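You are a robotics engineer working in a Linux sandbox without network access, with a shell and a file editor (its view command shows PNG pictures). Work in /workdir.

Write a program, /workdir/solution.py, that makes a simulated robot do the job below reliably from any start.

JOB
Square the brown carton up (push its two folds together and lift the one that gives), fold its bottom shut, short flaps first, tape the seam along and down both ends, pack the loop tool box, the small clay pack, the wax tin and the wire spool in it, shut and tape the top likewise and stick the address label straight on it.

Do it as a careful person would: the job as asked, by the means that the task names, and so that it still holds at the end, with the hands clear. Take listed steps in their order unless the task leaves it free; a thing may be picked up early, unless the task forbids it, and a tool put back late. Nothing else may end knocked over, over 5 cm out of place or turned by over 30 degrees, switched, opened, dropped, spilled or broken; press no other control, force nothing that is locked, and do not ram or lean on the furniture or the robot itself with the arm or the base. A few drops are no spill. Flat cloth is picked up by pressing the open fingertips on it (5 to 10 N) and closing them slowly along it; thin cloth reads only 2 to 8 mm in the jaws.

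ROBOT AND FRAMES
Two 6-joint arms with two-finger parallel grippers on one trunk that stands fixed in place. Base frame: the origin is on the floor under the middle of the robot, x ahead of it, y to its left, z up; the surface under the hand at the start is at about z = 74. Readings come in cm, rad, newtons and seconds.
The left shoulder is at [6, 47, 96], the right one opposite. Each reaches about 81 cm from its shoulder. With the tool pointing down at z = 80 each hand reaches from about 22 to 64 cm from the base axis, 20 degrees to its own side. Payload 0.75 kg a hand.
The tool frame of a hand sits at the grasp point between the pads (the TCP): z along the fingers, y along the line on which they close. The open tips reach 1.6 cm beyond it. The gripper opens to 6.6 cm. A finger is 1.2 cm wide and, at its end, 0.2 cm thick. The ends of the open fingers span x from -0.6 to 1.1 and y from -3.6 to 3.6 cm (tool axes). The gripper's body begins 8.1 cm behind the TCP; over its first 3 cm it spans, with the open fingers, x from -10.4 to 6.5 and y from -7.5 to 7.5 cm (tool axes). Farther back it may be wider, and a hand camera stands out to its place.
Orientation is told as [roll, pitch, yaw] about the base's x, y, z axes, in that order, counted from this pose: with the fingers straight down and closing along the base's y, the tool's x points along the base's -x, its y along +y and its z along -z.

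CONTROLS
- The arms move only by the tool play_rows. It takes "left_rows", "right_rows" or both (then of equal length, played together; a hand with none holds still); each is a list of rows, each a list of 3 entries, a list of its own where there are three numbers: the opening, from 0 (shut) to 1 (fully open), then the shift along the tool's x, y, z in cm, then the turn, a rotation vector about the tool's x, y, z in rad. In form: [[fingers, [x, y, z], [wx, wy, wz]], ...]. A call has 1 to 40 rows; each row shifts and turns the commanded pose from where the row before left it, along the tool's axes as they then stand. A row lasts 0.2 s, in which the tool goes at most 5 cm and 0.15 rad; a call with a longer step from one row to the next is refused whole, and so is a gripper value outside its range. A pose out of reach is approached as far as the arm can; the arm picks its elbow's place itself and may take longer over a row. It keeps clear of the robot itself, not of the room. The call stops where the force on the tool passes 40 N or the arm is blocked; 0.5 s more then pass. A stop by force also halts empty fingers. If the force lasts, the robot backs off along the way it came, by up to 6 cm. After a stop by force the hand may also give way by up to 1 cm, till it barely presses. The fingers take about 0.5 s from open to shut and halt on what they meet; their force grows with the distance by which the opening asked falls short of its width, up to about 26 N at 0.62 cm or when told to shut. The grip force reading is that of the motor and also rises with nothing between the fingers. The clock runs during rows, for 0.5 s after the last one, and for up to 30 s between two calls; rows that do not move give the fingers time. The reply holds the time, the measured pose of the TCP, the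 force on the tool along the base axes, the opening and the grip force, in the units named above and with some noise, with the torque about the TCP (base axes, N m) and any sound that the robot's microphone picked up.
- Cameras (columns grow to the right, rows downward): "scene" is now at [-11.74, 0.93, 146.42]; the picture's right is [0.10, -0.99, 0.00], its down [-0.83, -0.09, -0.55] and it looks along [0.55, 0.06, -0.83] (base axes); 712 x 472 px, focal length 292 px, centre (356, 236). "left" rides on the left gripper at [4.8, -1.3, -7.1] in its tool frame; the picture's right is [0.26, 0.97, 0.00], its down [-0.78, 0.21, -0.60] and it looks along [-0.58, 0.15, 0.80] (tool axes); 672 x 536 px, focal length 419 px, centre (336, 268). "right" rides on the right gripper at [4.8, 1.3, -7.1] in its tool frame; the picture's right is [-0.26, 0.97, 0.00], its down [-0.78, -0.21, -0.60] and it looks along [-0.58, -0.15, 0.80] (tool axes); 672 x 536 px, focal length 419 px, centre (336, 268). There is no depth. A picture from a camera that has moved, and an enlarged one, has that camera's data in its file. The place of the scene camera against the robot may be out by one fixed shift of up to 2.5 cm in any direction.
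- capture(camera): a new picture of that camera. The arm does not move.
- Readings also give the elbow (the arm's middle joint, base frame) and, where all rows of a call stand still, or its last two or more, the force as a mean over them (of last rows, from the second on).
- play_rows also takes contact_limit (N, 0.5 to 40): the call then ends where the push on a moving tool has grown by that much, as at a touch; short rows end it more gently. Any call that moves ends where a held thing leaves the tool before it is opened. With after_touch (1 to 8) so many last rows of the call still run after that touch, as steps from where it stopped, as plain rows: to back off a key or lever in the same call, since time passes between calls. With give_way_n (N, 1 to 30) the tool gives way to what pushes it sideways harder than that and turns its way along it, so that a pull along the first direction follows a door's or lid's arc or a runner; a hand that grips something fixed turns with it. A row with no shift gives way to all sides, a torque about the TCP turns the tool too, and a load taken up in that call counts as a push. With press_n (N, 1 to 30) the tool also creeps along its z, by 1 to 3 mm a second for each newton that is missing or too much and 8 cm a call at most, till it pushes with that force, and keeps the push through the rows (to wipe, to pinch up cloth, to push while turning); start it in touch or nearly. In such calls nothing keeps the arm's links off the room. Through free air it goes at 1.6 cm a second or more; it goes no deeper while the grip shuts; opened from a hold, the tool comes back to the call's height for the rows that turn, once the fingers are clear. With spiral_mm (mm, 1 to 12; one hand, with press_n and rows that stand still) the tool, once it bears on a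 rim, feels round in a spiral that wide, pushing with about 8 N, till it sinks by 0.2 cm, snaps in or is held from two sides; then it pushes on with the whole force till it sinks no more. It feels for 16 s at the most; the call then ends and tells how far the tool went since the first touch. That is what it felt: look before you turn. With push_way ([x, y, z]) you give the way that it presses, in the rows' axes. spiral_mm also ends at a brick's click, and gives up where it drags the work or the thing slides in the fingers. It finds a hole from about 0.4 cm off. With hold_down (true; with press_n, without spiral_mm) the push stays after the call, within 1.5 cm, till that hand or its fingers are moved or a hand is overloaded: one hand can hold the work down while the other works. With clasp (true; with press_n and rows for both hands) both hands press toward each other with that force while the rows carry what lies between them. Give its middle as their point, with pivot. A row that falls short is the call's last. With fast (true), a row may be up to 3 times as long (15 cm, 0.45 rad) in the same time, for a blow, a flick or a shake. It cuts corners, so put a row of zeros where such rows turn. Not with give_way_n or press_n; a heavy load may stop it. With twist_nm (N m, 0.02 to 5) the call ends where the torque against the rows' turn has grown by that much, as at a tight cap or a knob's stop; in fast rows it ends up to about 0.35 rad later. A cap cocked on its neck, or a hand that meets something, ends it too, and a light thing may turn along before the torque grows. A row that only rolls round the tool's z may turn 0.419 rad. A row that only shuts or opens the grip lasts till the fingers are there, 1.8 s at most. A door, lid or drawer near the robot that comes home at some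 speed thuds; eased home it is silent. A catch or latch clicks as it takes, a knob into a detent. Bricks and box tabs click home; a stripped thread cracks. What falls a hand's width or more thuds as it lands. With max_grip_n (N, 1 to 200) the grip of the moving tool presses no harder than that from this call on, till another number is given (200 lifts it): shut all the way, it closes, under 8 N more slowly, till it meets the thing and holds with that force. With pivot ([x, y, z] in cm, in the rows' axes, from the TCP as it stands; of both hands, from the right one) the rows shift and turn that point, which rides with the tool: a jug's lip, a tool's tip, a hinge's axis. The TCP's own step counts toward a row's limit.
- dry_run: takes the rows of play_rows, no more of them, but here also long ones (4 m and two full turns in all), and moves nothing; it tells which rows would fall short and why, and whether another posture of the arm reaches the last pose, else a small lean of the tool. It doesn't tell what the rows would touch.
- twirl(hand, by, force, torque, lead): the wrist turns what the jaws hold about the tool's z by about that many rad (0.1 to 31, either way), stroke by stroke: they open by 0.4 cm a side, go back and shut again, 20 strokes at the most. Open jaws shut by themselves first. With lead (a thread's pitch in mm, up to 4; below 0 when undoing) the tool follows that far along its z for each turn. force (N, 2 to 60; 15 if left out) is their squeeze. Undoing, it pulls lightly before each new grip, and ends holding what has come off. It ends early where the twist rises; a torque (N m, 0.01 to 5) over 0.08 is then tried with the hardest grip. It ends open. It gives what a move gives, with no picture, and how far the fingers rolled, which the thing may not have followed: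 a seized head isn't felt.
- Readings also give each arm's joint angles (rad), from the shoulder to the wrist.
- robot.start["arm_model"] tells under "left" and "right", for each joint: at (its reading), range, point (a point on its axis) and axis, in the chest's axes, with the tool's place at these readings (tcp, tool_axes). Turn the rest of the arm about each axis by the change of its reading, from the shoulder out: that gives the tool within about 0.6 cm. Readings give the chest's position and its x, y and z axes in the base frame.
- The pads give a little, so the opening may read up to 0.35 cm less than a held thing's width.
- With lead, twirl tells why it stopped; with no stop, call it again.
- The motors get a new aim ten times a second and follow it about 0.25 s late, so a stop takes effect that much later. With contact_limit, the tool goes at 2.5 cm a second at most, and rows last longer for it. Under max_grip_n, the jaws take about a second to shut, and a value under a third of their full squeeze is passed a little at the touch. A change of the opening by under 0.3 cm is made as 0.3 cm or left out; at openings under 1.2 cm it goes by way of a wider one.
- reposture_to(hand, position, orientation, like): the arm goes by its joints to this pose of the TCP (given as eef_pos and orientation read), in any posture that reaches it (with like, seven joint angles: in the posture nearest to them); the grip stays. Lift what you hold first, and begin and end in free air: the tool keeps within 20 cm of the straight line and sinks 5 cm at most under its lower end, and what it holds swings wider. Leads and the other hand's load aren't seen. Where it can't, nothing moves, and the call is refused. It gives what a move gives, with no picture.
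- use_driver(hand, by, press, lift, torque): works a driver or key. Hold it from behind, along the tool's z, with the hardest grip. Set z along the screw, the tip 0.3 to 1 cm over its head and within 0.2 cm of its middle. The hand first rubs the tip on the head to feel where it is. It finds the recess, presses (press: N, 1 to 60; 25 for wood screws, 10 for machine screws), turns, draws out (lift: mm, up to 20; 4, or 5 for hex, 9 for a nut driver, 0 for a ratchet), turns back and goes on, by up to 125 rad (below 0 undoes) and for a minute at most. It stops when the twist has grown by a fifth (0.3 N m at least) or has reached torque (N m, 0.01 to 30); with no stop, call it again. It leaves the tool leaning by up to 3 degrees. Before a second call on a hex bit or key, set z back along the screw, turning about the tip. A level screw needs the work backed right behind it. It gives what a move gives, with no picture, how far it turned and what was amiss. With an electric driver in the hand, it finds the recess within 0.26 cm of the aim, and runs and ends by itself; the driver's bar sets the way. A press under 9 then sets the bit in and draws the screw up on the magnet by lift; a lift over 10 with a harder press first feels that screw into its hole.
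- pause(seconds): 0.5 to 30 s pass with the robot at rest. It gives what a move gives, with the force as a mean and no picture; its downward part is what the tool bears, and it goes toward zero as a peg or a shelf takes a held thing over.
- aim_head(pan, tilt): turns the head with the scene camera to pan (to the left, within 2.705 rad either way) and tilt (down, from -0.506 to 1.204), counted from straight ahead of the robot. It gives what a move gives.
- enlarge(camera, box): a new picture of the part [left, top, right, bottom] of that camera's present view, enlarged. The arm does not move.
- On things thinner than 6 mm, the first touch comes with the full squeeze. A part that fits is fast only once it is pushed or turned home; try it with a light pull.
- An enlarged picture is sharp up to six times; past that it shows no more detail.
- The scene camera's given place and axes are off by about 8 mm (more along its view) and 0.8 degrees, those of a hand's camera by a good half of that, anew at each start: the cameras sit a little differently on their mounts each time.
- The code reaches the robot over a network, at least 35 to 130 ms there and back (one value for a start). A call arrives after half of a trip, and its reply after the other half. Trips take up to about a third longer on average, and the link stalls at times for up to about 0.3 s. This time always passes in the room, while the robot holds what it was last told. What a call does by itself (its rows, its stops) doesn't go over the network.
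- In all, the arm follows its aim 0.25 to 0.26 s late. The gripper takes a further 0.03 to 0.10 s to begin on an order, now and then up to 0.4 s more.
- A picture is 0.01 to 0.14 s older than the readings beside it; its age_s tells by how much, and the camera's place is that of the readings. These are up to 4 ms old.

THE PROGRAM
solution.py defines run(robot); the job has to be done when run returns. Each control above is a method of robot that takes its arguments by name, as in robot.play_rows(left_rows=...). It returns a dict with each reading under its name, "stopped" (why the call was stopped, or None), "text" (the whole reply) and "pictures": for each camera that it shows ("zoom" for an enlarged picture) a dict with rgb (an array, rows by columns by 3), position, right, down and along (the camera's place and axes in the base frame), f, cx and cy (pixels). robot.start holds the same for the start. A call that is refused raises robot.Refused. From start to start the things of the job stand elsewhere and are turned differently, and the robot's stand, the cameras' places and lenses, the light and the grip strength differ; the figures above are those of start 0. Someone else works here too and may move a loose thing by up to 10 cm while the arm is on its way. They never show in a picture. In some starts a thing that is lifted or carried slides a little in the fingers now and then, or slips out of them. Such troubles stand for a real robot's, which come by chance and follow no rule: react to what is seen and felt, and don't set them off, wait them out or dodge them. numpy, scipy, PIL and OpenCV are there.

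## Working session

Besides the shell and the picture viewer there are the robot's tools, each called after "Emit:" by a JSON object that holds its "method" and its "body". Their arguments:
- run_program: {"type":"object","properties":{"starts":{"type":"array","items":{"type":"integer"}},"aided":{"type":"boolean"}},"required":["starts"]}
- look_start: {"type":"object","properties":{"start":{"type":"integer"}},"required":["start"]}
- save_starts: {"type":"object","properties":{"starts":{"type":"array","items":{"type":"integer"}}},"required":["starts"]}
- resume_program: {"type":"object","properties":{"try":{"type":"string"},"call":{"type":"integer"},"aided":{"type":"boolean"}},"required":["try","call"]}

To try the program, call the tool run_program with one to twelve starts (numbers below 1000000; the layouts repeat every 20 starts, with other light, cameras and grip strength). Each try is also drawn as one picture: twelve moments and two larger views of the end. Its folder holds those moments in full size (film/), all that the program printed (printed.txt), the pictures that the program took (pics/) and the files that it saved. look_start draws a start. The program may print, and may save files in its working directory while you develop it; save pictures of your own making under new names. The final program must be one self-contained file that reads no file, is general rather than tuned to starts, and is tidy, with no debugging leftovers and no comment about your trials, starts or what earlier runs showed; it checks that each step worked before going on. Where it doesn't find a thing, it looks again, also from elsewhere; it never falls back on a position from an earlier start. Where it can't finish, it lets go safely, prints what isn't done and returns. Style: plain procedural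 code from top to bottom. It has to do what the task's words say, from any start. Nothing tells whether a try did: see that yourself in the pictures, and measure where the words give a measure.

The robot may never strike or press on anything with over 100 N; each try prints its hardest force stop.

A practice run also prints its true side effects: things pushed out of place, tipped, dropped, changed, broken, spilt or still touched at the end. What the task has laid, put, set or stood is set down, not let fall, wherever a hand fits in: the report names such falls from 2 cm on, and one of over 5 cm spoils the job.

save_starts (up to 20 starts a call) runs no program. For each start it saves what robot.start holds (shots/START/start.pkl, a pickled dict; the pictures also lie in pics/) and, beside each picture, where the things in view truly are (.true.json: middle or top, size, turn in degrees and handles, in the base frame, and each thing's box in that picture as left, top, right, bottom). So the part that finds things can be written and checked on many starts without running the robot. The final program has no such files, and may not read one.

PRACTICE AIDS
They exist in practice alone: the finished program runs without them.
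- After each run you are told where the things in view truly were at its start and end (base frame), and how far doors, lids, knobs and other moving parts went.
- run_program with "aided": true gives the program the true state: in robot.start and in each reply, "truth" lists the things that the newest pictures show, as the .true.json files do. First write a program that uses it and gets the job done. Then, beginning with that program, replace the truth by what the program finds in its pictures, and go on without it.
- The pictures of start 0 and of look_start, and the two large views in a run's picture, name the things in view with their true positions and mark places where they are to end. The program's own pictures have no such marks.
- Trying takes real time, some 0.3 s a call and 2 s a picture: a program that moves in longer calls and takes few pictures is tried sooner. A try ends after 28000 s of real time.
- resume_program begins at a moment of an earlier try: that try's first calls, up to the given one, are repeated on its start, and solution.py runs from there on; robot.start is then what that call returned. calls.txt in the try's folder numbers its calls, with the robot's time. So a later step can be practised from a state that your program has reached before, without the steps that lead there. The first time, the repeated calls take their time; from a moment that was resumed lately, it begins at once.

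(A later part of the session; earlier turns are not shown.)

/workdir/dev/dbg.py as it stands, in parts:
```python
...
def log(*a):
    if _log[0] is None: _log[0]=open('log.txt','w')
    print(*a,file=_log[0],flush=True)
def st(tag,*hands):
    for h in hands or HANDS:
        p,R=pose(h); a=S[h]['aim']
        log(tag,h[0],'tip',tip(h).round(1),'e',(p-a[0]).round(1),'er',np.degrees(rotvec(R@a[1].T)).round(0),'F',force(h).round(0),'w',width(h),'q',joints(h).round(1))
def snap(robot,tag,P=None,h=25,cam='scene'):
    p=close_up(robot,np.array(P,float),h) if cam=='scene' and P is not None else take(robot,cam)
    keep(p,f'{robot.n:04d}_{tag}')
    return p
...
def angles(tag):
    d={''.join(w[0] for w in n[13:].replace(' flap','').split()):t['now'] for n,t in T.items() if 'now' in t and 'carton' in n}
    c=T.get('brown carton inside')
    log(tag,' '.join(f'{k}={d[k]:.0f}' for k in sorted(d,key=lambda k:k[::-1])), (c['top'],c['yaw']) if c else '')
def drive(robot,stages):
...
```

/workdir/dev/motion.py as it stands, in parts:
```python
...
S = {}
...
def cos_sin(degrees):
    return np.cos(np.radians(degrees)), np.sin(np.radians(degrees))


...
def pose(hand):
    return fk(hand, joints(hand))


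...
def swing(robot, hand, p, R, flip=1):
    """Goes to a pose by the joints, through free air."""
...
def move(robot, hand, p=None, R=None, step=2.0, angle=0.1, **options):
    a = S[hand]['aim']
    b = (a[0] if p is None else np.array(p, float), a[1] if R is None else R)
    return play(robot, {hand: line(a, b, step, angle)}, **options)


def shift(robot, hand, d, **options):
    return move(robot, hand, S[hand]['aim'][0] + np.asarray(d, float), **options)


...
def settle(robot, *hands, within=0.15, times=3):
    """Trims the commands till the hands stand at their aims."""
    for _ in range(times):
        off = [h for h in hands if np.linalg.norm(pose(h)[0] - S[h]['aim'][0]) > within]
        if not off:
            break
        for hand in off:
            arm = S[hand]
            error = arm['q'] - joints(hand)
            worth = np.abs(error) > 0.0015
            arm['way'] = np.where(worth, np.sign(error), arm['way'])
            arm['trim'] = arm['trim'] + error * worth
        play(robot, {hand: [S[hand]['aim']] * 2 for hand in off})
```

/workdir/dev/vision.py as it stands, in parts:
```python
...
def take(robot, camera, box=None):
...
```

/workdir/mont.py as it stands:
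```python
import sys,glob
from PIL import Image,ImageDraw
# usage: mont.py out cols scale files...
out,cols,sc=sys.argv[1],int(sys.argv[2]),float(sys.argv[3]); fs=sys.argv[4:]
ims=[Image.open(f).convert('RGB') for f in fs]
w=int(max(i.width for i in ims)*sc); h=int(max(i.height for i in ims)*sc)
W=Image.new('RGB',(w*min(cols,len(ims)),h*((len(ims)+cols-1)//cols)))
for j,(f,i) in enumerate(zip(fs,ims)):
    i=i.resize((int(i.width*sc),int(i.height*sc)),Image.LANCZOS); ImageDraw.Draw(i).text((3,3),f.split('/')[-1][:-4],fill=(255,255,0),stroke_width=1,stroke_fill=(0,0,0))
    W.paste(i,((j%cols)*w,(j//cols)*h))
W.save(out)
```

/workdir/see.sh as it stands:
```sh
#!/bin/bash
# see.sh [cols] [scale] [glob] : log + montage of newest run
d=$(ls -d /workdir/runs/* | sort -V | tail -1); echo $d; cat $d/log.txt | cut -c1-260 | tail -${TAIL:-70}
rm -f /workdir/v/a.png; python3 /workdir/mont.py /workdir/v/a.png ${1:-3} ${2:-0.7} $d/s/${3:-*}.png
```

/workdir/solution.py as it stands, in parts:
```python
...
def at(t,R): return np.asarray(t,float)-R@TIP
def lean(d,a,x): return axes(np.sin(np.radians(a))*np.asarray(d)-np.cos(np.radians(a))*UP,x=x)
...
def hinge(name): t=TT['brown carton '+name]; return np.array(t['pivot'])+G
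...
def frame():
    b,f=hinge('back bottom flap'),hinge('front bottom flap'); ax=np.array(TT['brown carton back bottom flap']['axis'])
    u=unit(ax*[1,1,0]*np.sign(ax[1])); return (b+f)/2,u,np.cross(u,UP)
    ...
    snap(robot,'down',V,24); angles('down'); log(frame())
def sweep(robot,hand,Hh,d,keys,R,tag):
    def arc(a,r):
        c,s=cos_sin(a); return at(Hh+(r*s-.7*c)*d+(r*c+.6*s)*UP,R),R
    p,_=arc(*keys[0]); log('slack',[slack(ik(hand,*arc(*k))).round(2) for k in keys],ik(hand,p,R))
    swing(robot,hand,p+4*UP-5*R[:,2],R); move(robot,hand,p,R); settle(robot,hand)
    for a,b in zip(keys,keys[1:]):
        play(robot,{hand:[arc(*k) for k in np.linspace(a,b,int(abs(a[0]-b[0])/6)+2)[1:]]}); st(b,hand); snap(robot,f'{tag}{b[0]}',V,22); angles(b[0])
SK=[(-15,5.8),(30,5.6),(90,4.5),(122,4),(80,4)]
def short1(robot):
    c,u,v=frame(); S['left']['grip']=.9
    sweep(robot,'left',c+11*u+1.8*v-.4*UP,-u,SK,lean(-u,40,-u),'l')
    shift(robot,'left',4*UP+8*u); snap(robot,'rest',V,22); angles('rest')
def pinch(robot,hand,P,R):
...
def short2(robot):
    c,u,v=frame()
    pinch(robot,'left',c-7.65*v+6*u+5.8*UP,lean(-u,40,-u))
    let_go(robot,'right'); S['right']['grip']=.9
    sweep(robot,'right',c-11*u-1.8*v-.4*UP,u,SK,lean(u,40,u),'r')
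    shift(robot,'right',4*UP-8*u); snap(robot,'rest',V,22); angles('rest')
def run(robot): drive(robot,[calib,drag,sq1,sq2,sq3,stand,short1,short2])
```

View /workdir/v/a.png

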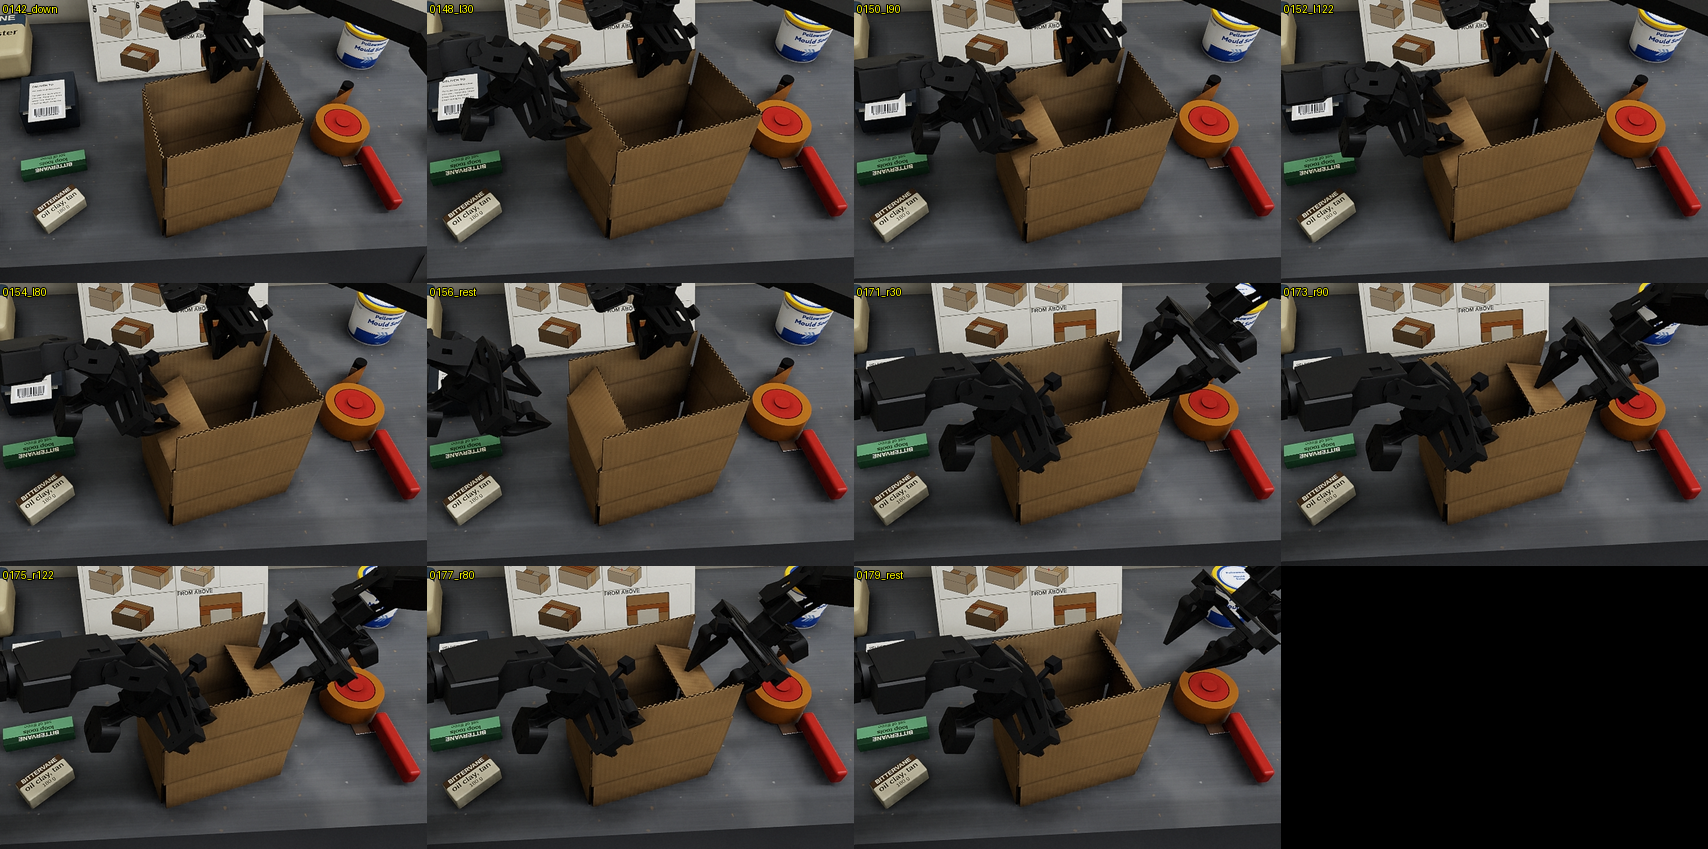

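```bash
cd /workdir; python3 - <<'E'
s=open('solution.py').read()
s=s.replace('''def sweep(robot,hand,Hh,d,keys,R,tag):
    def arc(a,r):
        c,s=cos_sin(a); return at(Hh+(r*s-.7*c)*d+(r*c+.6*s)*UP,R),R
    p,_=arc(*keys[0]);''','''def sweep(robot,hand,Hh,d,keys,tag):
    def arc(a,r,l):
        c,s=cos_sin(a); R=lean(d,l,d); return at(Hh+(r*s-.7*c)*d+(r*c+.6*s)*UP,R),R
    p,R=arc(*keys[0]);''')
s=s.replace("SK=[(-15,5.8),(30,5.6),(90,4.5),(122,4),(80,4)]","SK=[(-15,5.8,30),(30,5.6,30),(80,4,5),(105,3,0),(130,3,0),(90,3,0)]")
s=s.replace("SK,lean(-u,40,-u),'l')","SK,'l')").replace("SK,lean(u,40,u),'r')","SK,'r')")
s=s.replace("shift(robot,'left',4*UP+8*u)","shift(robot,'left',5*UP); shift(robot,'left',8*u)").replace("shift(robot,'right',4*UP-8*u)","shift(robot,'right',5*UP); shift(robot,'right',-8*u)")
open('solution.py','w').write(s)
E
echo "036_start6 stand" > resume.txt
```

```text
(no output)
```

Emit:
{"method": "resume_program", "body": {"try": "036_start6", "call": 142, "aided": true}}

```text
start 6: the program ran to its end; ended at 241 s after 40 calls; force stops 0; side effects: kit carton front bottom is still touched; picture: runs/037_start6/film.png
truly, at the start (base frame, cm): brown carton middle [43.0, -10.7, 74.2], turned -80.0 degrees; loop tool box middle [42.2, 18.3, 75.2], turned 100.0 degrees; brown carton inside top [38.9, -11.4, 81.8], turned -80.0 degrees; small clay pack middle [31.9, 14.1, 75.6], turned -54.0 degrees; wax tin middle [39.5, 36.2, 75.3], turned -137.0 degrees; wire spool middle [30.4, 30.6, 75.7], turned 36.0 degrees; address label middle [55.0, 20.1, 81.5], turned -83.0 degrees; brown carton left bottom flap middle [34.3, -8.7, 74.8], turned to 0.0 degrees (shut 90.0, open 0.0); lid middle [41.0, 47.5, 84.6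], turned -90.0 degrees; brown carton front bottom flap middle [34.5, -12.2, 74.2], turned to 0.0 degrees (shut 90.0, open 0.0); brown carton left wall middle [42.4, -7.2, 74.8], turned to 2.0 degrees (shut 90.0, open 0.0); brown carton left top flap middle [50.5, -5.8, 74.8], turned to 0.0 degrees (shut 90.0, open 0.0); brown carton front top flap middle [51.5, -9.2, 74.2], turned to 0.0 degrees (shut 90.0, open 0.0); shellac tub middle [41.0, 47.5, 79.4], turned -90.0 degrees; brown carton back bottom flap middle [37.1, -27.0, 75.1], turned to 0.0 degrees (shut 90.0, open 0.0); brown carton back wall middle [45.6, -25.5, 75.1], turned to 178.0 degrees (shut 90.0, open 0.0)
truly, at the end (base frame, cm): brown carton middle [28.5, -15.5, 86.4], turned -76.0 degrees; loop tool box middle [42.2, 18.4, 75.2], turned 100.0 degrees; brown carton inside top [36.0, -13.7, 90.6], turned -76.0 degrees; small clay pack middle [32.0, 16.1, 75.6], turned -51.0 degrees; wax tin middle [39.5, 36.2, 75.3], turned -137.0 degrees; wire spool middle [30.4, 30.6, 75.7], turned 36.0 degrees; address label middle [55.0, 20.1, 81.5], turned -83.0 degrees; brown carton front bottom flap middle [28.5, -15.5, 95.0], turned to 0.3 degrees (shut 90.0, open 0.0); brown carton left bottom flap middle [34.0, -6.0, 93.2], turned to 51.7 degrees (shut 90.0, open 0.0); brown carton right bottom flap middle [38.1, -21.6, 92.9], turned to 56.3 degrees (shut 90.0, open 0.0); brown carton right wall middle [38.8, -24.7, 86.4], turned to 88.1 degrees (shut 90.0, open 0.0); brown carton left wall middle [33.3, -3.0, 86.4], turned to 88.1 degrees (shut 90.0, open 0.0); brown carton back bottom flap middle [43.6, -12.2, 95.0], turned to -0.5 degrees (shut 90.0, open 0.0); brown carton back wall middle [43.5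, -12.2, 86.4], turned to 91.9 degrees (shut 90.0, open 0.0); brown carton front top flap middle [28.6, -15.5, 77.8], turned to 1.9 degrees (shut 90.0, open 0.0); brown carton right top flap middle [38.7, -24.7, 78.2], turned to 0.3 degrees (shut 90.0, open 0.0)
truly, parts that move: brown carton left bottom flap turns from 90 (shut) to 0 (open) degrees: 0 at the start, 0 to 101.3 on the way, 51.7 at the end; brown carton front bottom flap turns from 90 (shut) to 0 (open) degrees: 0 at the start, -0.1 to 1.1 on the way, 0.3 at the end; brown carton left wall turns from 90 (shut) to 0 (open) degrees: 2 at the start, 2 to 97.4 on the way, 88.1 at the end; brown carton left top flap turns from 90 (shut) to 0 (open) degrees: 0 at the start, 0 to 0.4 on the way, 0.4 at the end; brown carton front top flap turns from 90 (shut) to 0 (open) degrees: 0 at the start, 0 to 2 on the way, 1.9 at the end; brown carton back bottom flap turns from 90 (shut) to 0 (open) degrees: 0 at the start, -7.2 to 0 on the way, -0.5 at the end; brown carton back wall turns from 90 (shut) to 0 (open) degrees: 178 at the start, 82.6 to 178 on the way, 91.9 at the end; brown carton back top flap turns from 90 (shut) to 0 (open) degrees: 0 at the start, 0 to 1.3 on the way, 1.1 at the end
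```

```bash
cd /workdir; ./see.sh 4 0.6
```

```text
/workdir/runs/037_start6
slack [np.float64(0.41), np.float64(0.35), np.float64(-0.25), np.float64(-0.25), np.float64(-0.25), np.float64(-0.25)] [0.93 0.33 1.5  0.25 0.84 2.64]
(30, 5.6, 30) l tip [36.9 -3.  96.2] e [0.5 0.4 0.2] er [ 0. -0.  0.] F [-7. 12.  2.] w 5.88 q [1.  0.5 1.3 0.2 0.9 2.7]
30 bb=-0 fb=1 lb=21 rb=0 bt=0 lt=0 bw=83 lw=97 rw=97 ([36.5, -15.2, 90.6], -75.0)
(80, 4, 5) l tip [36.8 -4.7 93.2] e [-0.1  0.2  1.1] er [-1. -1.  0.] F [-4.  6.  4.] w 5.88 q [1.  1.  0.3 0.  1.7 2.9]
80 bb=-1 fb=1 lb=58 rb=0 bt=1 lt=0 bw=88 lw=92 rw=92 ([36.2, -14.1, 90.6], -75.0)
(105, 3, 0) l tip [36.2 -3.6 91. ] e [-0.4  0.7  0.4] er [-1. -1.  1.] F [ 3. -6. 12.] w 5.88 q [ 1.   1.1  0.3 -0.   1.8  2.9]
105 bb=-1 fb=1 lb=90 rb=0 bt=1 lt=0 bw=91 lw=89 rw=89 ([36.0, -13.3, 90.6], -75.0)
(130, 3, 0) l tip [36.3 -3.9 90.8] e [-0.3  0.1  1.4] er [-1. -1. -0.] F [-2.  2. 12.] w 5.88 q [ 1.   1.1  0.3 -0.   1.8  2.9]
130 bb=-0 fb=1 lb=101 rb=0 bt=1 lt=0 bw=91 lw=89 rw=89 ([36.1, -13.4, 90.6], -75.0)
(90, 3, 0) l tip [36.1 -3.3 92.3] e [-0.5  0.9  0.9] er [-1. -1.  0.] F [-0.  1. -0.] w 5.9 q [ 1.   1.1  0.2 -0.   1.8  2.9]
90 bb=-0 fb=1 lb=61 rb=0 bt=1 lt=0 bw=91 lw=89 rw=89 ([36.1, -13.4, 90.6], -75.0)
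rest bb=-0 fb=1 lb=52 rb=0 bt=1 lt=0 bw=91 lw=89 rw=89 ([36.1, -13.4, 90.6], -75.0)
== done short1 call 158 t 209.2
pinch [1.17 0.47 1.37 0.16 0.62 2.9 ]
pinch l tip [ 28.4 -10.6  95.8] e [-0.1 -0.  -0.1] er [0. 0. 0.] F [-2.  4.  0.] w 0.24 q [1.2 0.5 1.4 0.2 0.6 2.9]
slack [np.float64(0.74), np.float64(0.81), np.float64(0.82), np.float64(0.83), np.float64(0.87), np.float64(0.8)] [0.27 0.1  1.83 0.55 1.26 1.4 ]
(30, 5.6, 30) r tip [ 38.1 -22.5  96.2] e [ 0.5 -0.3  0.2] er [-0. -1. -0.] F [-1. -6.  3.] w 5.97 q [0.4 0.1 1.8 0.6 1.2 1.5]
30 bb=-0 fb=0 lb=52 rb=26 ft=1 rt=0 bw=87 lw=93 rw=93 ([36.1, -13.5, 90.6], -75.0)
(80, 4, 5) r tip [ 37.4 -20.3  92.6] e [0.2 0.3 0.5] er [ 1. -1. -1.] F [-4. -2.  2.] w 5.93 q [0.7 0.2 1.7 0.1 1.2 1.9]
80 bb=-0 fb=-0 lb=52 rb=73 bt=1 ft=1 rt=0 bw=88 lw=92 ([36.1, -13.5, 90.6], -75.0)
(105, 3, 0) r tip [ 37.5 -20.7  91.3] e [0.2 0.6 0.7] er [ 1. -1. -1.] F [-0.  3.  6.] w 5.93 q [0.7 0.2 1.7 0.  1.2 2. ]
105 bb=-0 fb=-0 lb=52 rb=88 bt=1 ft=1 lt=0 bw=88 lw=92 ([36.1, -13.5, 90.6], -75.0)
(130, 3, 0) r tip [ 37.6 -21.   90.1] e [0.1 0.6 0.7] er [ 1. -1. -0.] F [ 2.  7. 14.] w 5.92 q [0.7 0.2 1.7 0.  1.1 2. ]
130 bb=-0 fb=0 lb=52 rb=109 bt=1 ft=2 lt=0 bw=90 lw=90 ([36.0, -13.6, 90.6], -76.0)
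(90, 3, 0) r tip [ 37.5 -21.2  91.4] e [0.1 0.2 0. ] er [-0. -0. -0.] F [ 1.  1. -2.] w 5.97 q [ 0.7  0.2  1.7 -0.   1.2  2. ]
90 bb=-0 fb=0 lb=52 rb=86 bt=1 ft=2 lt=0 bw=92 lw=88 ([36.0, -13.6, 90.6], -76.0)
rest bb=-0 fb=0 lb=52 rb=56 ft=2 rt=0 bw=92 lw=88 rw=88 ([36.0, -13.7, 90.6], -76.0)
== done short2 call 182 t 240.3
```

View /workdir/v/a.png

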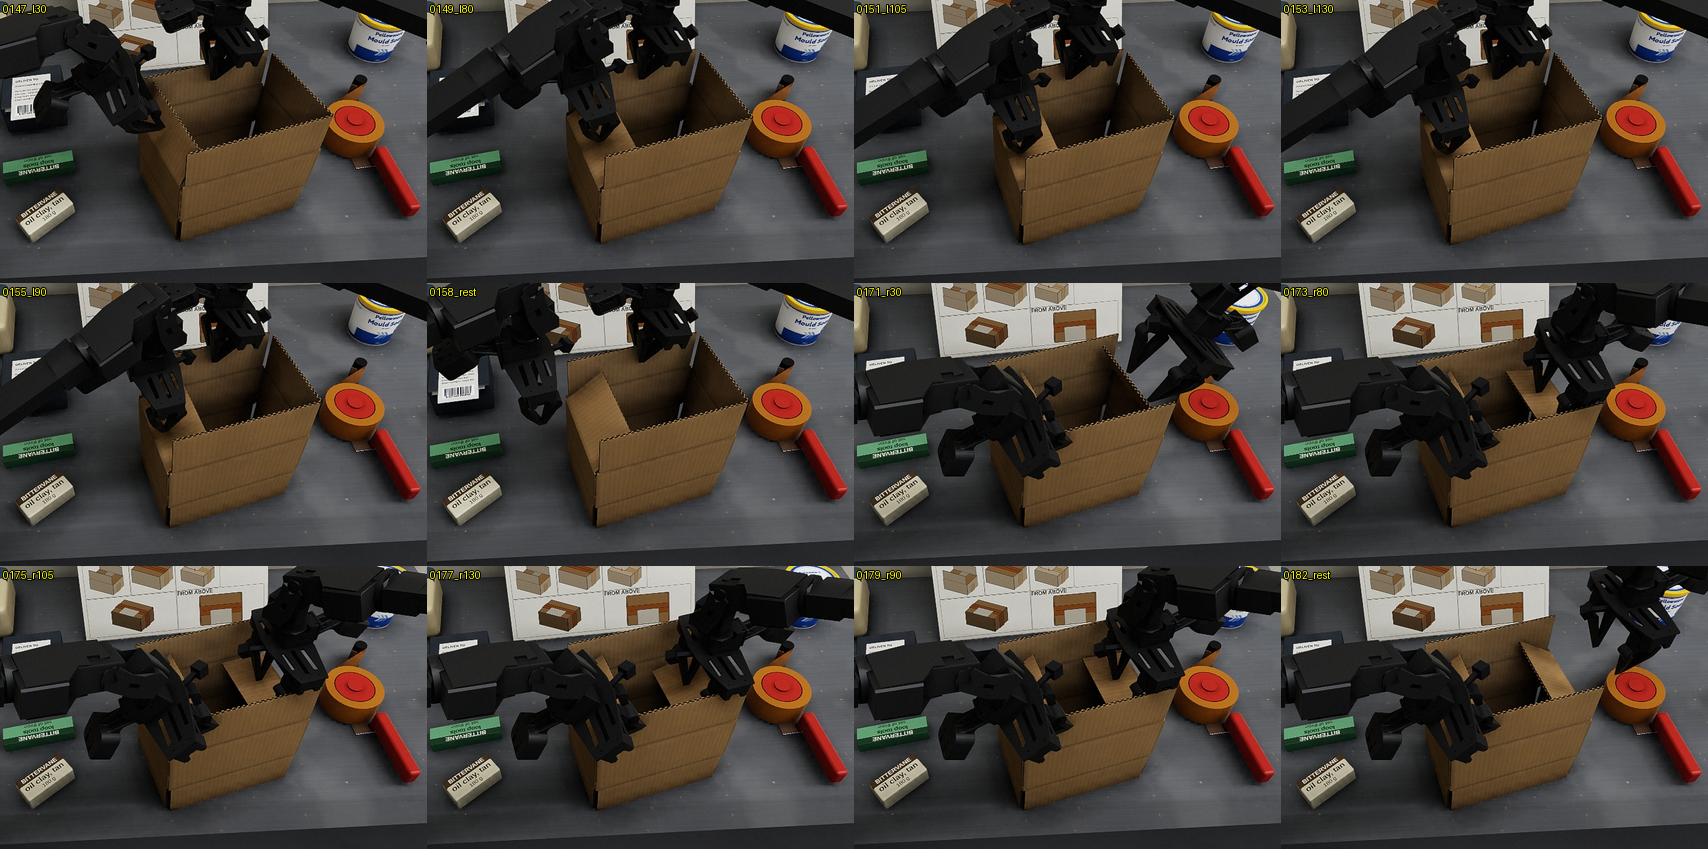

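```bash
cd /workdir; python3 - <<'E'
s=open('solution.py').read()
s=s.replace("def run(robot): drive(robot,[calib,drag,sq1,sq2,sq3,stand,short1,short2])",'''def long1(robot):
    c,u,v=frame(); S['right']['grip']=.9
    sweep(robot,'right',c+7.5*v-2*u,-v,[(-15,6,10),(10,6,10),(25,6,10),(45,6,5),(70,5.5,0),(92,5.5,0)],'f')
    shift(robot,'right',7*UP); snap(robot,'rest',V,22); angles('rest')
def run(robot): drive(robot,[calib,drag,sq1,sq2,sq3,stand,short1,short2,long1])''')
open('solution.py','w').write(s)
E
echo "037_start6 short2" > resume.txt
```

```text
(no output)
```

Emit:
{"method": "resume_program", "body": {"try": "037_start6", "call": 182, "aided": true}}

```text
start 6: the program ran to its end; ended at 257 s after 17 calls; force stops 0; side effects: kit carton front bottom is still touched; picture: runs/038_start6/film.png
truly, at the start (base frame, cm): brown carton middle [43.0, -10.7, 74.2], turned -80.0 degrees; loop tool box middle [42.2, 18.3, 75.2], turned 100.0 degrees; brown carton inside top [38.9, -11.4, 81.8], turned -80.0 degrees; small clay pack middle [31.9, 14.1, 75.6], turned -54.0 degrees; wax tin middle [39.5, 36.2, 75.3], turned -137.0 degrees; wire spool middle [30.4, 30.6, 75.7], turned 36.0 degrees; address label middle [55.0, 20.1, 81.5], turned -83.0 degrees; brown carton left bottom flap middle [34.3, -8.7, 74.8], turned to 0.0 degrees (shut 90.0, open 0.0); lid middle [41.0, 47.5, 84.6], turned -90.0 degrees; brown carton front bottom flap middle [34.5, -12.2, 74.2], turned to 0.0 degrees (shut 90.0, open 0.0); brown carton left wall middle [42.4, -7.2, 74.8], turned to 2.0 degrees (shut 90.0, open 0.0); brown carton left top flap middle [50.5, -5.8, 74.8], turned to 0.0 degrees (shut 90.0, open 0.0); brown carton front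 top flap middle [51.5, -9.2, 74.2], turned to 0.0 degrees (shut 90.0, open 0.0); shellac tub middle [41.0, 47.5, 79.4], turned -90.0 degrees; brown carton back bottom flap middle [37.1, -27.0, 75.1], turned to 0.0 degrees (shut 90.0, open 0.0); brown carton back wall middle [45.6, -25.5, 75.1], turned to 178.0 degrees (shut 90.0, open 0.0)
truly, at the end (base frame, cm): brown carton middle [28.1, -15.7, 86.4], turned -77.0 degrees; loop tool box middle [42.2, 18.4, 75.2], turned 100.0 degrees; brown carton inside top [35.5, -14.0, 90.6], turned -77.0 degrees; small clay pack middle [32.0, 16.1, 75.6], turned -51.0 degrees; wax tin middle [39.5, 36.2, 75.3], turned -137.0 degrees; wire spool middle [30.4, 30.6, 75.7], turned 36.0 degrees; address label middle [55.0, 20.1, 81.5], turned -83.0 degrees; brown carton front bottom flap middle [28.1, -15.7, 95.0], turned to 1.1 degrees (shut 90.0, open 0.0); brown carton left bottom flap middle [33.6, -6.3, 93.2], turned to 51.7 degrees (shut 90.0, open 0.0); brown carton back bottom flap middle [43.1, -12.8, 95.0], turned to 0.9 degrees (shut 90.0, open 0.0); brown carton left wall middle [33.1, -3.4, 86.4], turned to 87.5 degrees (shut 90.0, open 0.0); brown carton right bottom flap middle [37.6, -22.0, 92.9], turned to 56.3 degrees (shut 90.0, open 0.0); brown carton back wall middle [43.2, -12.8, 86.4], turned to 92.5 degrees (shut 90.0, open 0.0); brown carton front top flap middle [28.0, -15.7, 77.8], turned to -0.6 degrees (shut 90.0, open 0.0); brown carton left top flap middle [33.1, -3.4, 78.2], turned to 0.4 degrees (shut 90.0, open 0.0); brown carton right wall middle [38.2, -25.2, 86.4], turned to 87.5 degrees (shut 90.0, open 0.0)
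truly, parts that move: brown carton left bottom flap turns from 90 (shut) to 0 (open) degrees: 0 at the start, 0 to 101.3 on the way, 51.7 at the end; brown carton front bottom flap turns from 90 (shut) to 0 (open) degrees: 0 at the start, -0.1 to 4 on the way, 1.1 at the end; brown carton left wall turns from 90 (shut) to 0 (open) degrees: 2 at the start, 2 to 97.4 on the way, 87.5 at the end; brown carton left top flap turns from 90 (shut) to 0 (open) degrees: 0 at the start, 0 to 0.4 on the way, 0.4 at the end; brown carton front top flap turns from 90 (shut) to 0 (open) degrees: 0 at the start, -0.6 to 2 on the way, -0.6 at the end; brown carton back bottom flap turns from 90 (shut) to 0 (open) degrees: 0 at the start, -1.1 to 4.4 on the way, 0.9 at the end; brown carton back wall turns from 90 (shut) to 0 (open) degrees: 178 at the start, 82.6 to 178 on the way, 92.5 at the end; brown carton right bottom flap turns from 90 (shut) to 0 (open) degrees: 0 at the start, 0 to 108.8 on the way, 56.3 at the end
```

```bash
cd /workdir; ./see.sh 3 0.7
```

```text
/workdir/runs/038_start6
slack [np.float64(-0.25), np.float64(0.13), np.float64(0.21), np.float64(0.42), np.float64(0.63), np.float64(0.7)] [0.66 1.   0.2  0.08 2.1  0.45]
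(10, 6, 10) r tip [ 44.7 -13.4 101.3] e [0.2 0.3 4.1] er [ 2. -4.  0.] F [-9. -8. -5.] w 5.93 q [0.7 0.7 0.6 0.1 1.9 0.5]
10 bb=1 fb=1 lb=52 rb=56 ft=-1 lt=0 bw=92 lw=88 rw=88 ([35.4, -14.0, 90.6], -77.0)
(25, 6, 10) r tip [ 44.5 -12.4 101.6] e [1.4 1.7 4.8] er [ 3. -3. -0.] F [-10.  -8.  -5.] w 5.93 q [0.7 0.8 0.5 0.1 2.  0.5]
25 bb=1 fb=1 lb=52 rb=56 ft=-1 lt=0 bw=92 lw=88 rw=88 ([35.5, -14.0, 90.6], -77.0)
(45, 6, 5) r tip [ 44.5 -10.3 102. ] e [3.4 4.2 6.2] er [ 4. -2. -2.] F [-0. -0.  1.] w 5.93 q [0.7 0.8 0.4 0.1 1.9 0.5]
45 bb=1 fb=1 lb=52 rb=56 ft=-1 lt=0 bw=92 lw=88 rw=88 ([35.5, -14.0, 90.6], -77.0)
(70, 5.5, 0) r tip [45.2 -8.5 99.4] e [5.2 6.3 5.7] er [ 3. -1. -3.] F [9. 7. 4.] w 5.93 q [0.8 0.8 0.6 0.  1.8 0.6]
70 bb=1 fb=1 lb=52 rb=56 ft=-1 lt=0 bw=92 lw=88 rw=88 ([35.5, -14.0, 90.6], -77.0)
(92, 5.5, 0) r tip [45.2 -7.9 97.6] e [5.8 7.  6. ] er [ 4. -1. -3.] F [4. 4. 3.] w 5.93 q [0.8 0.7 0.6 0.  1.7 0.6]
92 bb=1 fb=1 lb=52 rb=56 ft=-1 lt=0 bw=92 lw=88 rw=88 ([35.5, -14.0, 90.6], -77.0)
rest bb=1 fb=1 lb=52 rb=56 ft=-1 lt=0 bw=92 lw=88 rw=88 ([35.5, -14.0, 90.6], -77.0)
== done long1 call 199 t 257.1
```

View /workdir/v/a.png

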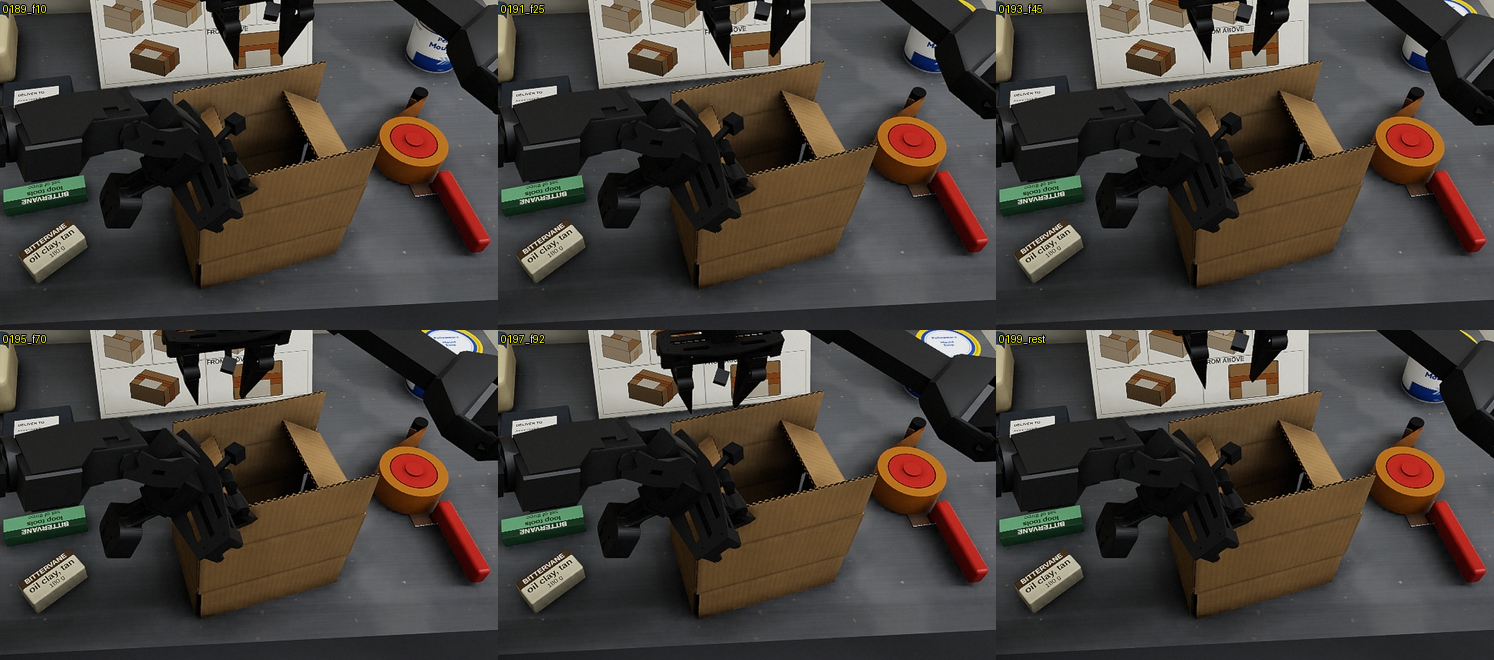

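```bash
cd /workdir; python3 - <<'E'
s=open('solution.py').read()
s=s.replace("def sweep(robot,hand,Hh,d,keys,tag):","def sweep(robot,hand,Hh,d,keys,tag,R0=None):").replace("R=lean(d,l,d); return","R=lean(d,l,d) if R0 is None else R0; return")
s=s.replace("""S['right']['grip']=.9
    sweep(robot,'right',c+7.5*v-2*u,-v,[(-15,6,10),(10,6,10),(25,6,10),(45,6,5),(70,5.5,0),(92,5.5,0)],'f')""","""S['right']['grip']=0
    sweep(robot,'right',c+7.5*v-1*u,-v,[(-15,6,10),(10,6,10),(25,6,10),(45,6,5),(70,5.5,0),(92,5.5,0)],'f',lean(u,25,-v))""")
open('solution.py','w').write(s)
s=open('dev/motion.py').read()
s=s.replace("off = [h for h in hands if np.linalg.norm(pose(h)[0] - S[h]['aim'][0]) > within]","off = [h for h in hands if within < np.linalg.norm(pose(h)[0] - S[h]['aim'][0]) < 2]")
open('dev/motion.py','w').write(s)
E
```

```text
(no output)
```

Emit:
{"method": "resume_program", "body": {"try": "037_start6", "call": 182, "aided": true}}

```text
start 6: the program ran to its end; ended at 257 s after 17 calls; force stops 1, the hardest at 44 N; side effects: kit carton front bottom is still touched; picture: runs/039_start6/film.png
truly, at the start (base frame, cm): brown carton middle [43.0, -10.7, 74.2], turned -80.0 degrees; loop tool box middle [42.2, 18.3, 75.2], turned 100.0 degrees; brown carton inside top [38.9, -11.4, 81.8], turned -80.0 degrees; small clay pack middle [31.9, 14.1, 75.6], turned -54.0 degrees; wax tin middle [39.5, 36.2, 75.3], turned -137.0 degrees; wire spool middle [30.4, 30.6, 75.7], turned 36.0 degrees; address label middle [55.0, 20.1, 81.5], turned -83.0 degrees; brown carton left bottom flap middle [34.3, -8.7, 74.8], turned to 0.0 degrees (shut 90.0, open 0.0); lid middle [41.0, 47.5, 84.6], turned -90.0 degrees; brown carton front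 bottom flap middle [34.5, -12.2, 74.2], turned to 0.0 degrees (shut 90.0, open 0.0); brown carton left wall middle [42.4, -7.2, 74.8], turned to 2.0 degrees (shut 90.0, open 0.0); brown carton left top flap middle [50.5, -5.8, 74.8], turned to 0.0 degrees (shut 90.0, open 0.0); brown carton front top flap middle [51.5, -9.2, 74.2], turned to 0.0 degrees (shut 90.0, open 0.0); shellac tub middle [41.0, 47.5, 79.4], turned -90.0 degrees; brown carton back bottom flap middle [37.1, -27.0, 75.1], turned to 0.0 degrees (shut 90.0, open 0.0); brown carton back wall middle [45.6, -25.5, 75.1], turned to 178.0 degrees (shut 90.0, open 0.0)
truly, at the end (base frame, cm): brown carton middle [25.1, -16.5, 86.2], turned -81.0 degrees; loop tool box middle [42.2, 18.4, 75.2], turned 100.0 degrees; brown carton inside top [32.3, -15.3, 91.0], turned -81.0 degrees; small clay pack middle [32.0, 16.1, 75.6], turned -51.0 degrees; wax tin middle [39.5, 36.2, 75.3], turned -137.0 degrees; wire spool middle [30.4, 30.6, 75.7], turned 36.0 degrees; address label middle [55.0, 20.1, 81.5], turned -83.0 degrees; brown carton front bottom flap middle [24.7, -16.6, 94.8], turned to 3.7 degrees (shut 90.0, open 0.0); brown carton left bottom flap middle [30.8, -7.3, 93.5], turned to 51.7 degrees (shut 90.0, open 0.0); brown carton back bottom flap middle [39.5, -14.2, 95.9], turned to 1.4 degrees (shut 90.0, open 0.0); brown carton left wall middle [30.9, -4.3, 86.7], turned to 89.6 degrees (shut 90.0, open 0.0); brown carton right bottom flap middle [33.5, -23.3, 93.3], turned to 56.3 degrees (shut 90.0, open 0.0); brown carton back wall middle [40.2, -14.1, 87.3], turned to 90.4 degrees (shut 90.0, open 0.0); brown carton front top flap middle [26.4, -16.3, 77.7], turned to 10.6 degrees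 (shut 90.0, open 0.0); brown carton left top flap middle [31.5, -4.2, 78.5], turned to 0.4 degrees (shut 90.0, open 0.0); brown carton right wall middle [34.4, -26.4, 86.8], turned to 89.6 degrees (shut 90.0, open 0.0)
truly, parts that move: brown carton left bottom flap turns from 90 (shut) to 0 (open) degrees: 0 at the start, 0 to 51.8 on the way, 51.7 at the end; brown carton front bottom flap turns from 90 (shut) to 0 (open) degrees: 0 at the start, 0 to 4.1 on the way, 3.7 at the end; brown carton left wall turns from 90 (shut) to 0 (open) degrees: 2 at the start, 2 to 89.8 on the way, 89.6 at the end; brown carton left top flap turns from 90 (shut) to 0 (open) degrees: 0 at the start, 0 to 0.4 on the way, 0.4 at the end; brown carton front top flap turns from 90 (shut) to 0 (open) degrees: 0 at the start, 0 to 17.2 on the way, 10.6 at the end; brown carton back bottom flap turns from 90 (shut) to 0 (open) degrees: 0 at the start, -0.5 to 4.5 on the way, 1.4 at the end; brown carton back wall turns from 90 (shut) to 0 (open) degrees: 178 at the start, 90.2 to 178 on the way, 90.4 at the end; brown carton right bottom flap turns from 90 (shut) to 0 (open) degrees: 56.3 at the start, 56.3 to 56.4 on the way, 56.3 at the end
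```

```bash
cd /workdir; ./see.sh 3 0.7
```

```text
/workdir/runs/039_start6
slack [np.float64(0.63), np.float64(0.68), np.float64(0.72), np.float64(0.78), np.float64(0.87), np.float64(0.9)] [0.54 0.54 1.12 0.42 1.37 0.24]
(10, 6, 10) r tip [ 44.5 -13.1  97.2] e [ 0.4 -0.3 -0. ] er [-0. -0. -0.] F [11.  4.  3.] w 0.0 q [0.6 0.4 1.3 0.4 1.3 0.2]
10 bb=4 fb=3 lb=52 rb=56 bt=1 ft=2 bw=90 lw=90 rw=90 ([35.3, -14.1, 90.9], -78.0)
(25, 6, 10) r tip [ 43.5 -13.8  97.3] e [ 0.8 -0.6  0.4] er [ 0. -1. -1.] F [16.  4.  5.] w 0.0 q [0.6 0.4 1.4 0.4 1.3 0.2]
25 bb=4 fb=4 lb=52 rb=56 bt=1 ft=5 bw=90 lw=90 rw=90 ([34.4, -14.6, 90.9], -79.0)
(45, 6, 5) r tip [ 42.4 -14.7  96.9] e [ 1.5 -1.1  1. ] er [ 1. -3. -1.] F [22.  2.  9.] w 0.0 q [0.6 0.3 1.5 0.4 1.2 0.2]
45 bb=4 fb=4 lb=52 rb=56 bt=1 ft=11 bw=90 lw=90 rw=90 ([33.1, -15.2, 90.7], -81.0)
(70, 5.5, 0) r tip [ 41.9 -14.8  96.6] e [ 2.1 -0.9  3. ] er [ 3. -5. -2.] F [24.  1. 21.] w 0.0 q [0.6 0.3 1.6 0.5 1.1 0.2]
70 bb=4 fb=4 lb=52 rb=56 bt=-2 ft=16 bw=90 lw=90 rw=90 ([32.4, -15.3, 90.5], -82.0)
  [196] STOP stopped in row 4 (right hand): the force on the tool passed its limit at 44 N (the readings are from after the stop); the commanded pose is now the me
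(92, 5.5, 0) r tip [ 41.8 -14.6  95.7] e [0. 0. 0.] er [0. 0. 0.] F [ 2. -0.  3.] w 0.0 q [0.6 0.3 1.6 0.5 1.  0.1]
92 bb=4 fb=3 lb=52 rb=56 bt=-1 ft=17 bw=90 lw=90 rw=90 ([32.0, -15.6, 90.5], -82.0)
rest bb=1 fb=4 lb=52 rb=56 ft=11 lt=0 bw=90 lw=90 rw=90 ([32.3, -15.3, 91.0], -81.0)
== done long1 call 199 t 256.9
```

View /workdir/v/a.png

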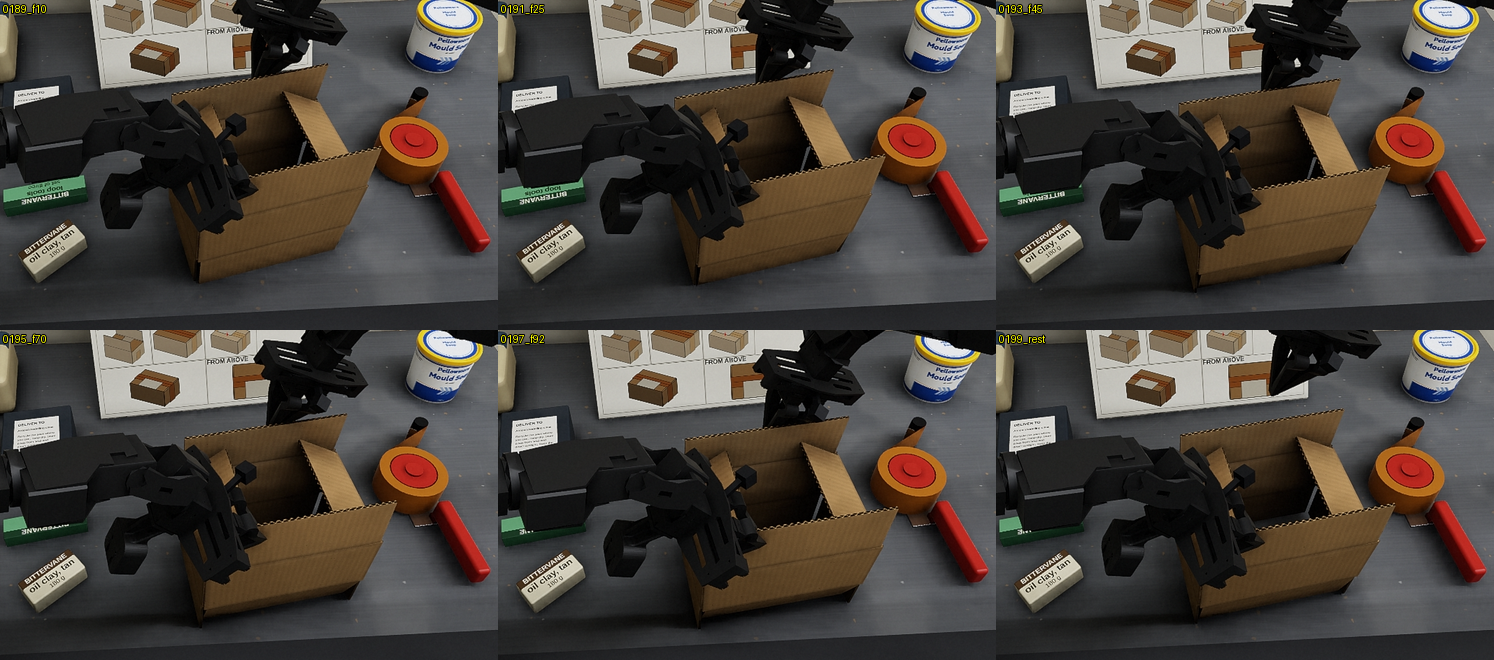

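```bash
cd /workdir; python3 - <<'E'
s=open('solution.py').read()
s=s[:s.index('def long1')]+'''def over(robot):
    c,u,v=frame(); S['right']['grip']=.3
    Hh=hinge('right bottom flap'); log(Hh,c)
    R=lean(u,0,u)
    def P(h,z): return at(Hh+h*u+z*UP,R),R
    swing(robot,'right',*P(3.5,8)); move(robot,'right',*P(3.5,4)); settle(robot,'right')
    for cyc,keys in enumerate([[(3.5,-1.5),(2.2,-1.8),(1.2,-1.8)],[(3.5,-2.5),(2.2,-2.8),(1.2,-2.8),(.2,-2.8)]]):
        for k in keys:
            move(robot,'right',*P(*k),step=.5); st(k,'right'); snap(robot,f'o',V,22); angles(k)
        move(robot,'right',*P(3.5,-1),step=.5); move(robot,'right',*P(3.5,4),step=.3); take(robot,'scene'); angles('rest')
def run(robot): drive(robot,[calib,drag,sq1,sq2,sq3,stand,short1,short2,over])
'''
open('solution.py','w').write(s)
E
```

```text
(no output)
```

Emit:
{"method": "resume_program", "body": {"try": "037_start6", "call": 182, "aided": true}}

```text
start 6: the program ran to its end; ended at 271 s after 25 calls; force stops 0; side effects: kit carton front bottom is still touched; picture: runs/040_start6/film.png
truly, at the start (base frame, cm): brown carton middle [43.0, -10.7, 74.2], turned -80.0 degrees; loop tool box middle [42.2, 18.3, 75.2], turned 100.0 degrees; brown carton inside top [38.9, -11.4, 81.8], turned -80.0 degrees; small clay pack middle [31.9, 14.1, 75.6], turned -54.0 degrees; wax tin middle [39.5, 36.2, 75.3], turned -137.0 degrees; wire spool middle [30.4, 30.6, 75.7], turned 36.0 degrees; address label middle [55.0, 20.1, 81.5], turned -83.0 degrees; brown carton left bottom flap middle [34.3, -8.7, 74.8], turned to 0.0 degrees (shut 90.0, open 0.0); lid middle [41.0, 47.5, 84.6], turned -90.0 degrees; brown carton front bottom flap middle [34.5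, -12.2, 74.2], turned to 0.0 degrees (shut 90.0, open 0.0); brown carton left wall middle [42.4, -7.2, 74.8], turned to 2.0 degrees (shut 90.0, open 0.0); brown carton left top flap middle [50.5, -5.8, 74.8], turned to 0.0 degrees (shut 90.0, open 0.0); brown carton front top flap middle [51.5, -9.2, 74.2], turned to 0.0 degrees (shut 90.0, open 0.0); shellac tub middle [41.0, 47.5, 79.4], turned -90.0 degrees; brown carton back bottom flap middle [37.1, -27.0, 75.1], turned to 0.0 degrees (shut 90.0, open 0.0); brown carton back wall middle [45.6, -25.5, 75.1], turned to 178.0 degrees (shut 90.0, open 0.0)
truly, at the end (base frame, cm): brown carton middle [28.6, -15.7, 86.4], turned -77.0 degrees; loop tool box middle [42.2, 18.4, 75.2], turned 100.0 degrees; brown carton inside top [36.1, -14.0, 90.6], turned -77.0 degrees; small clay pack middle [32.0, 16.1, 75.6], turned -51.0 degrees; wax tin middle [39.5, 36.2, 75.3], turned -137.0 degrees; wire spool middle [30.4, 30.6, 75.7], turned 36.0 degrees; address label middle [55.0, 20.1, 81.5], turned -83.0 degrees; brown carton right bottom flap middle [38.0, -21.6, 91.8], turned to 74.5 degrees (shut 90.0, open 0.0); brown carton front bottom flap middle [28.6, -15.7, 95.0], turned to -0.3 degrees (shut 90.0, open 0.0); brown carton left bottom flap middle [34.3, -6.3, 93.2], turned to 51.6 degrees (shut 90.0, open 0.0); brown carton back bottom flap middle [43.8, -12.9, 95.0], turned to -1.5 degrees (shut 90.0, open 0.0); brown carton right wall middle [38.6, -25.2, 86.4], turned to 87.4 degrees (shut 90.0, open 0.0); brown carton back wall middle [43.7, -13.0, 86.4], turned to 92.6 degrees (shut 90.0, open 0.0); brown carton left wall middle [33.8, -3.4, 86.4], turned to 87.4 degrees (shut 90.0, open 0.0); brown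 carton right top flap middle [38.6, -25.2, 78.2], turned to 0.3 degrees (shut 90.0, open 0.0); brown carton front top flap middle [28.7, -15.6, 77.8], turned to 1.4 degrees (shut 90.0, open 0.0)
truly, parts that move: brown carton left bottom flap turns from 90 (shut) to 0 (open) degrees: 0 at the start, 0 to 51.7 on the way, 51.6 at the end; brown carton front bottom flap turns from 90 (shut) to 0 (open) degrees: 0 at the start, -0.8 to 0.3 on the way, -0.3 at the end; brown carton left wall turns from 90 (shut) to 0 (open) degrees: 2 at the start, 2 to 88.1 on the way, 87.4 at the end; brown carton left top flap turns from 90 (shut) to 0 (open) degrees: 0 at the start, 0 to 0.4 on the way, 0.4 at the end; brown carton front top flap turns from 90 (shut) to 0 (open) degrees: 0 at the start, 0 to 2.6 on the way, 1.4 at the end; brown carton back bottom flap turns from 90 (shut) to 0 (open) degrees: 0 at the start, -2.5 to 0 on the way, -1.5 at the end; brown carton back wall turns from 90 (shut) to 0 (open) degrees: 178 at the start, 91.9 to 178 on the way, 92.6 at the end; brown carton right bottom flap turns from 90 (shut) to 0 (open) degrees: 56.3 at the start, 56.3 to 127.4 on the way, 74.5 at the end
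```

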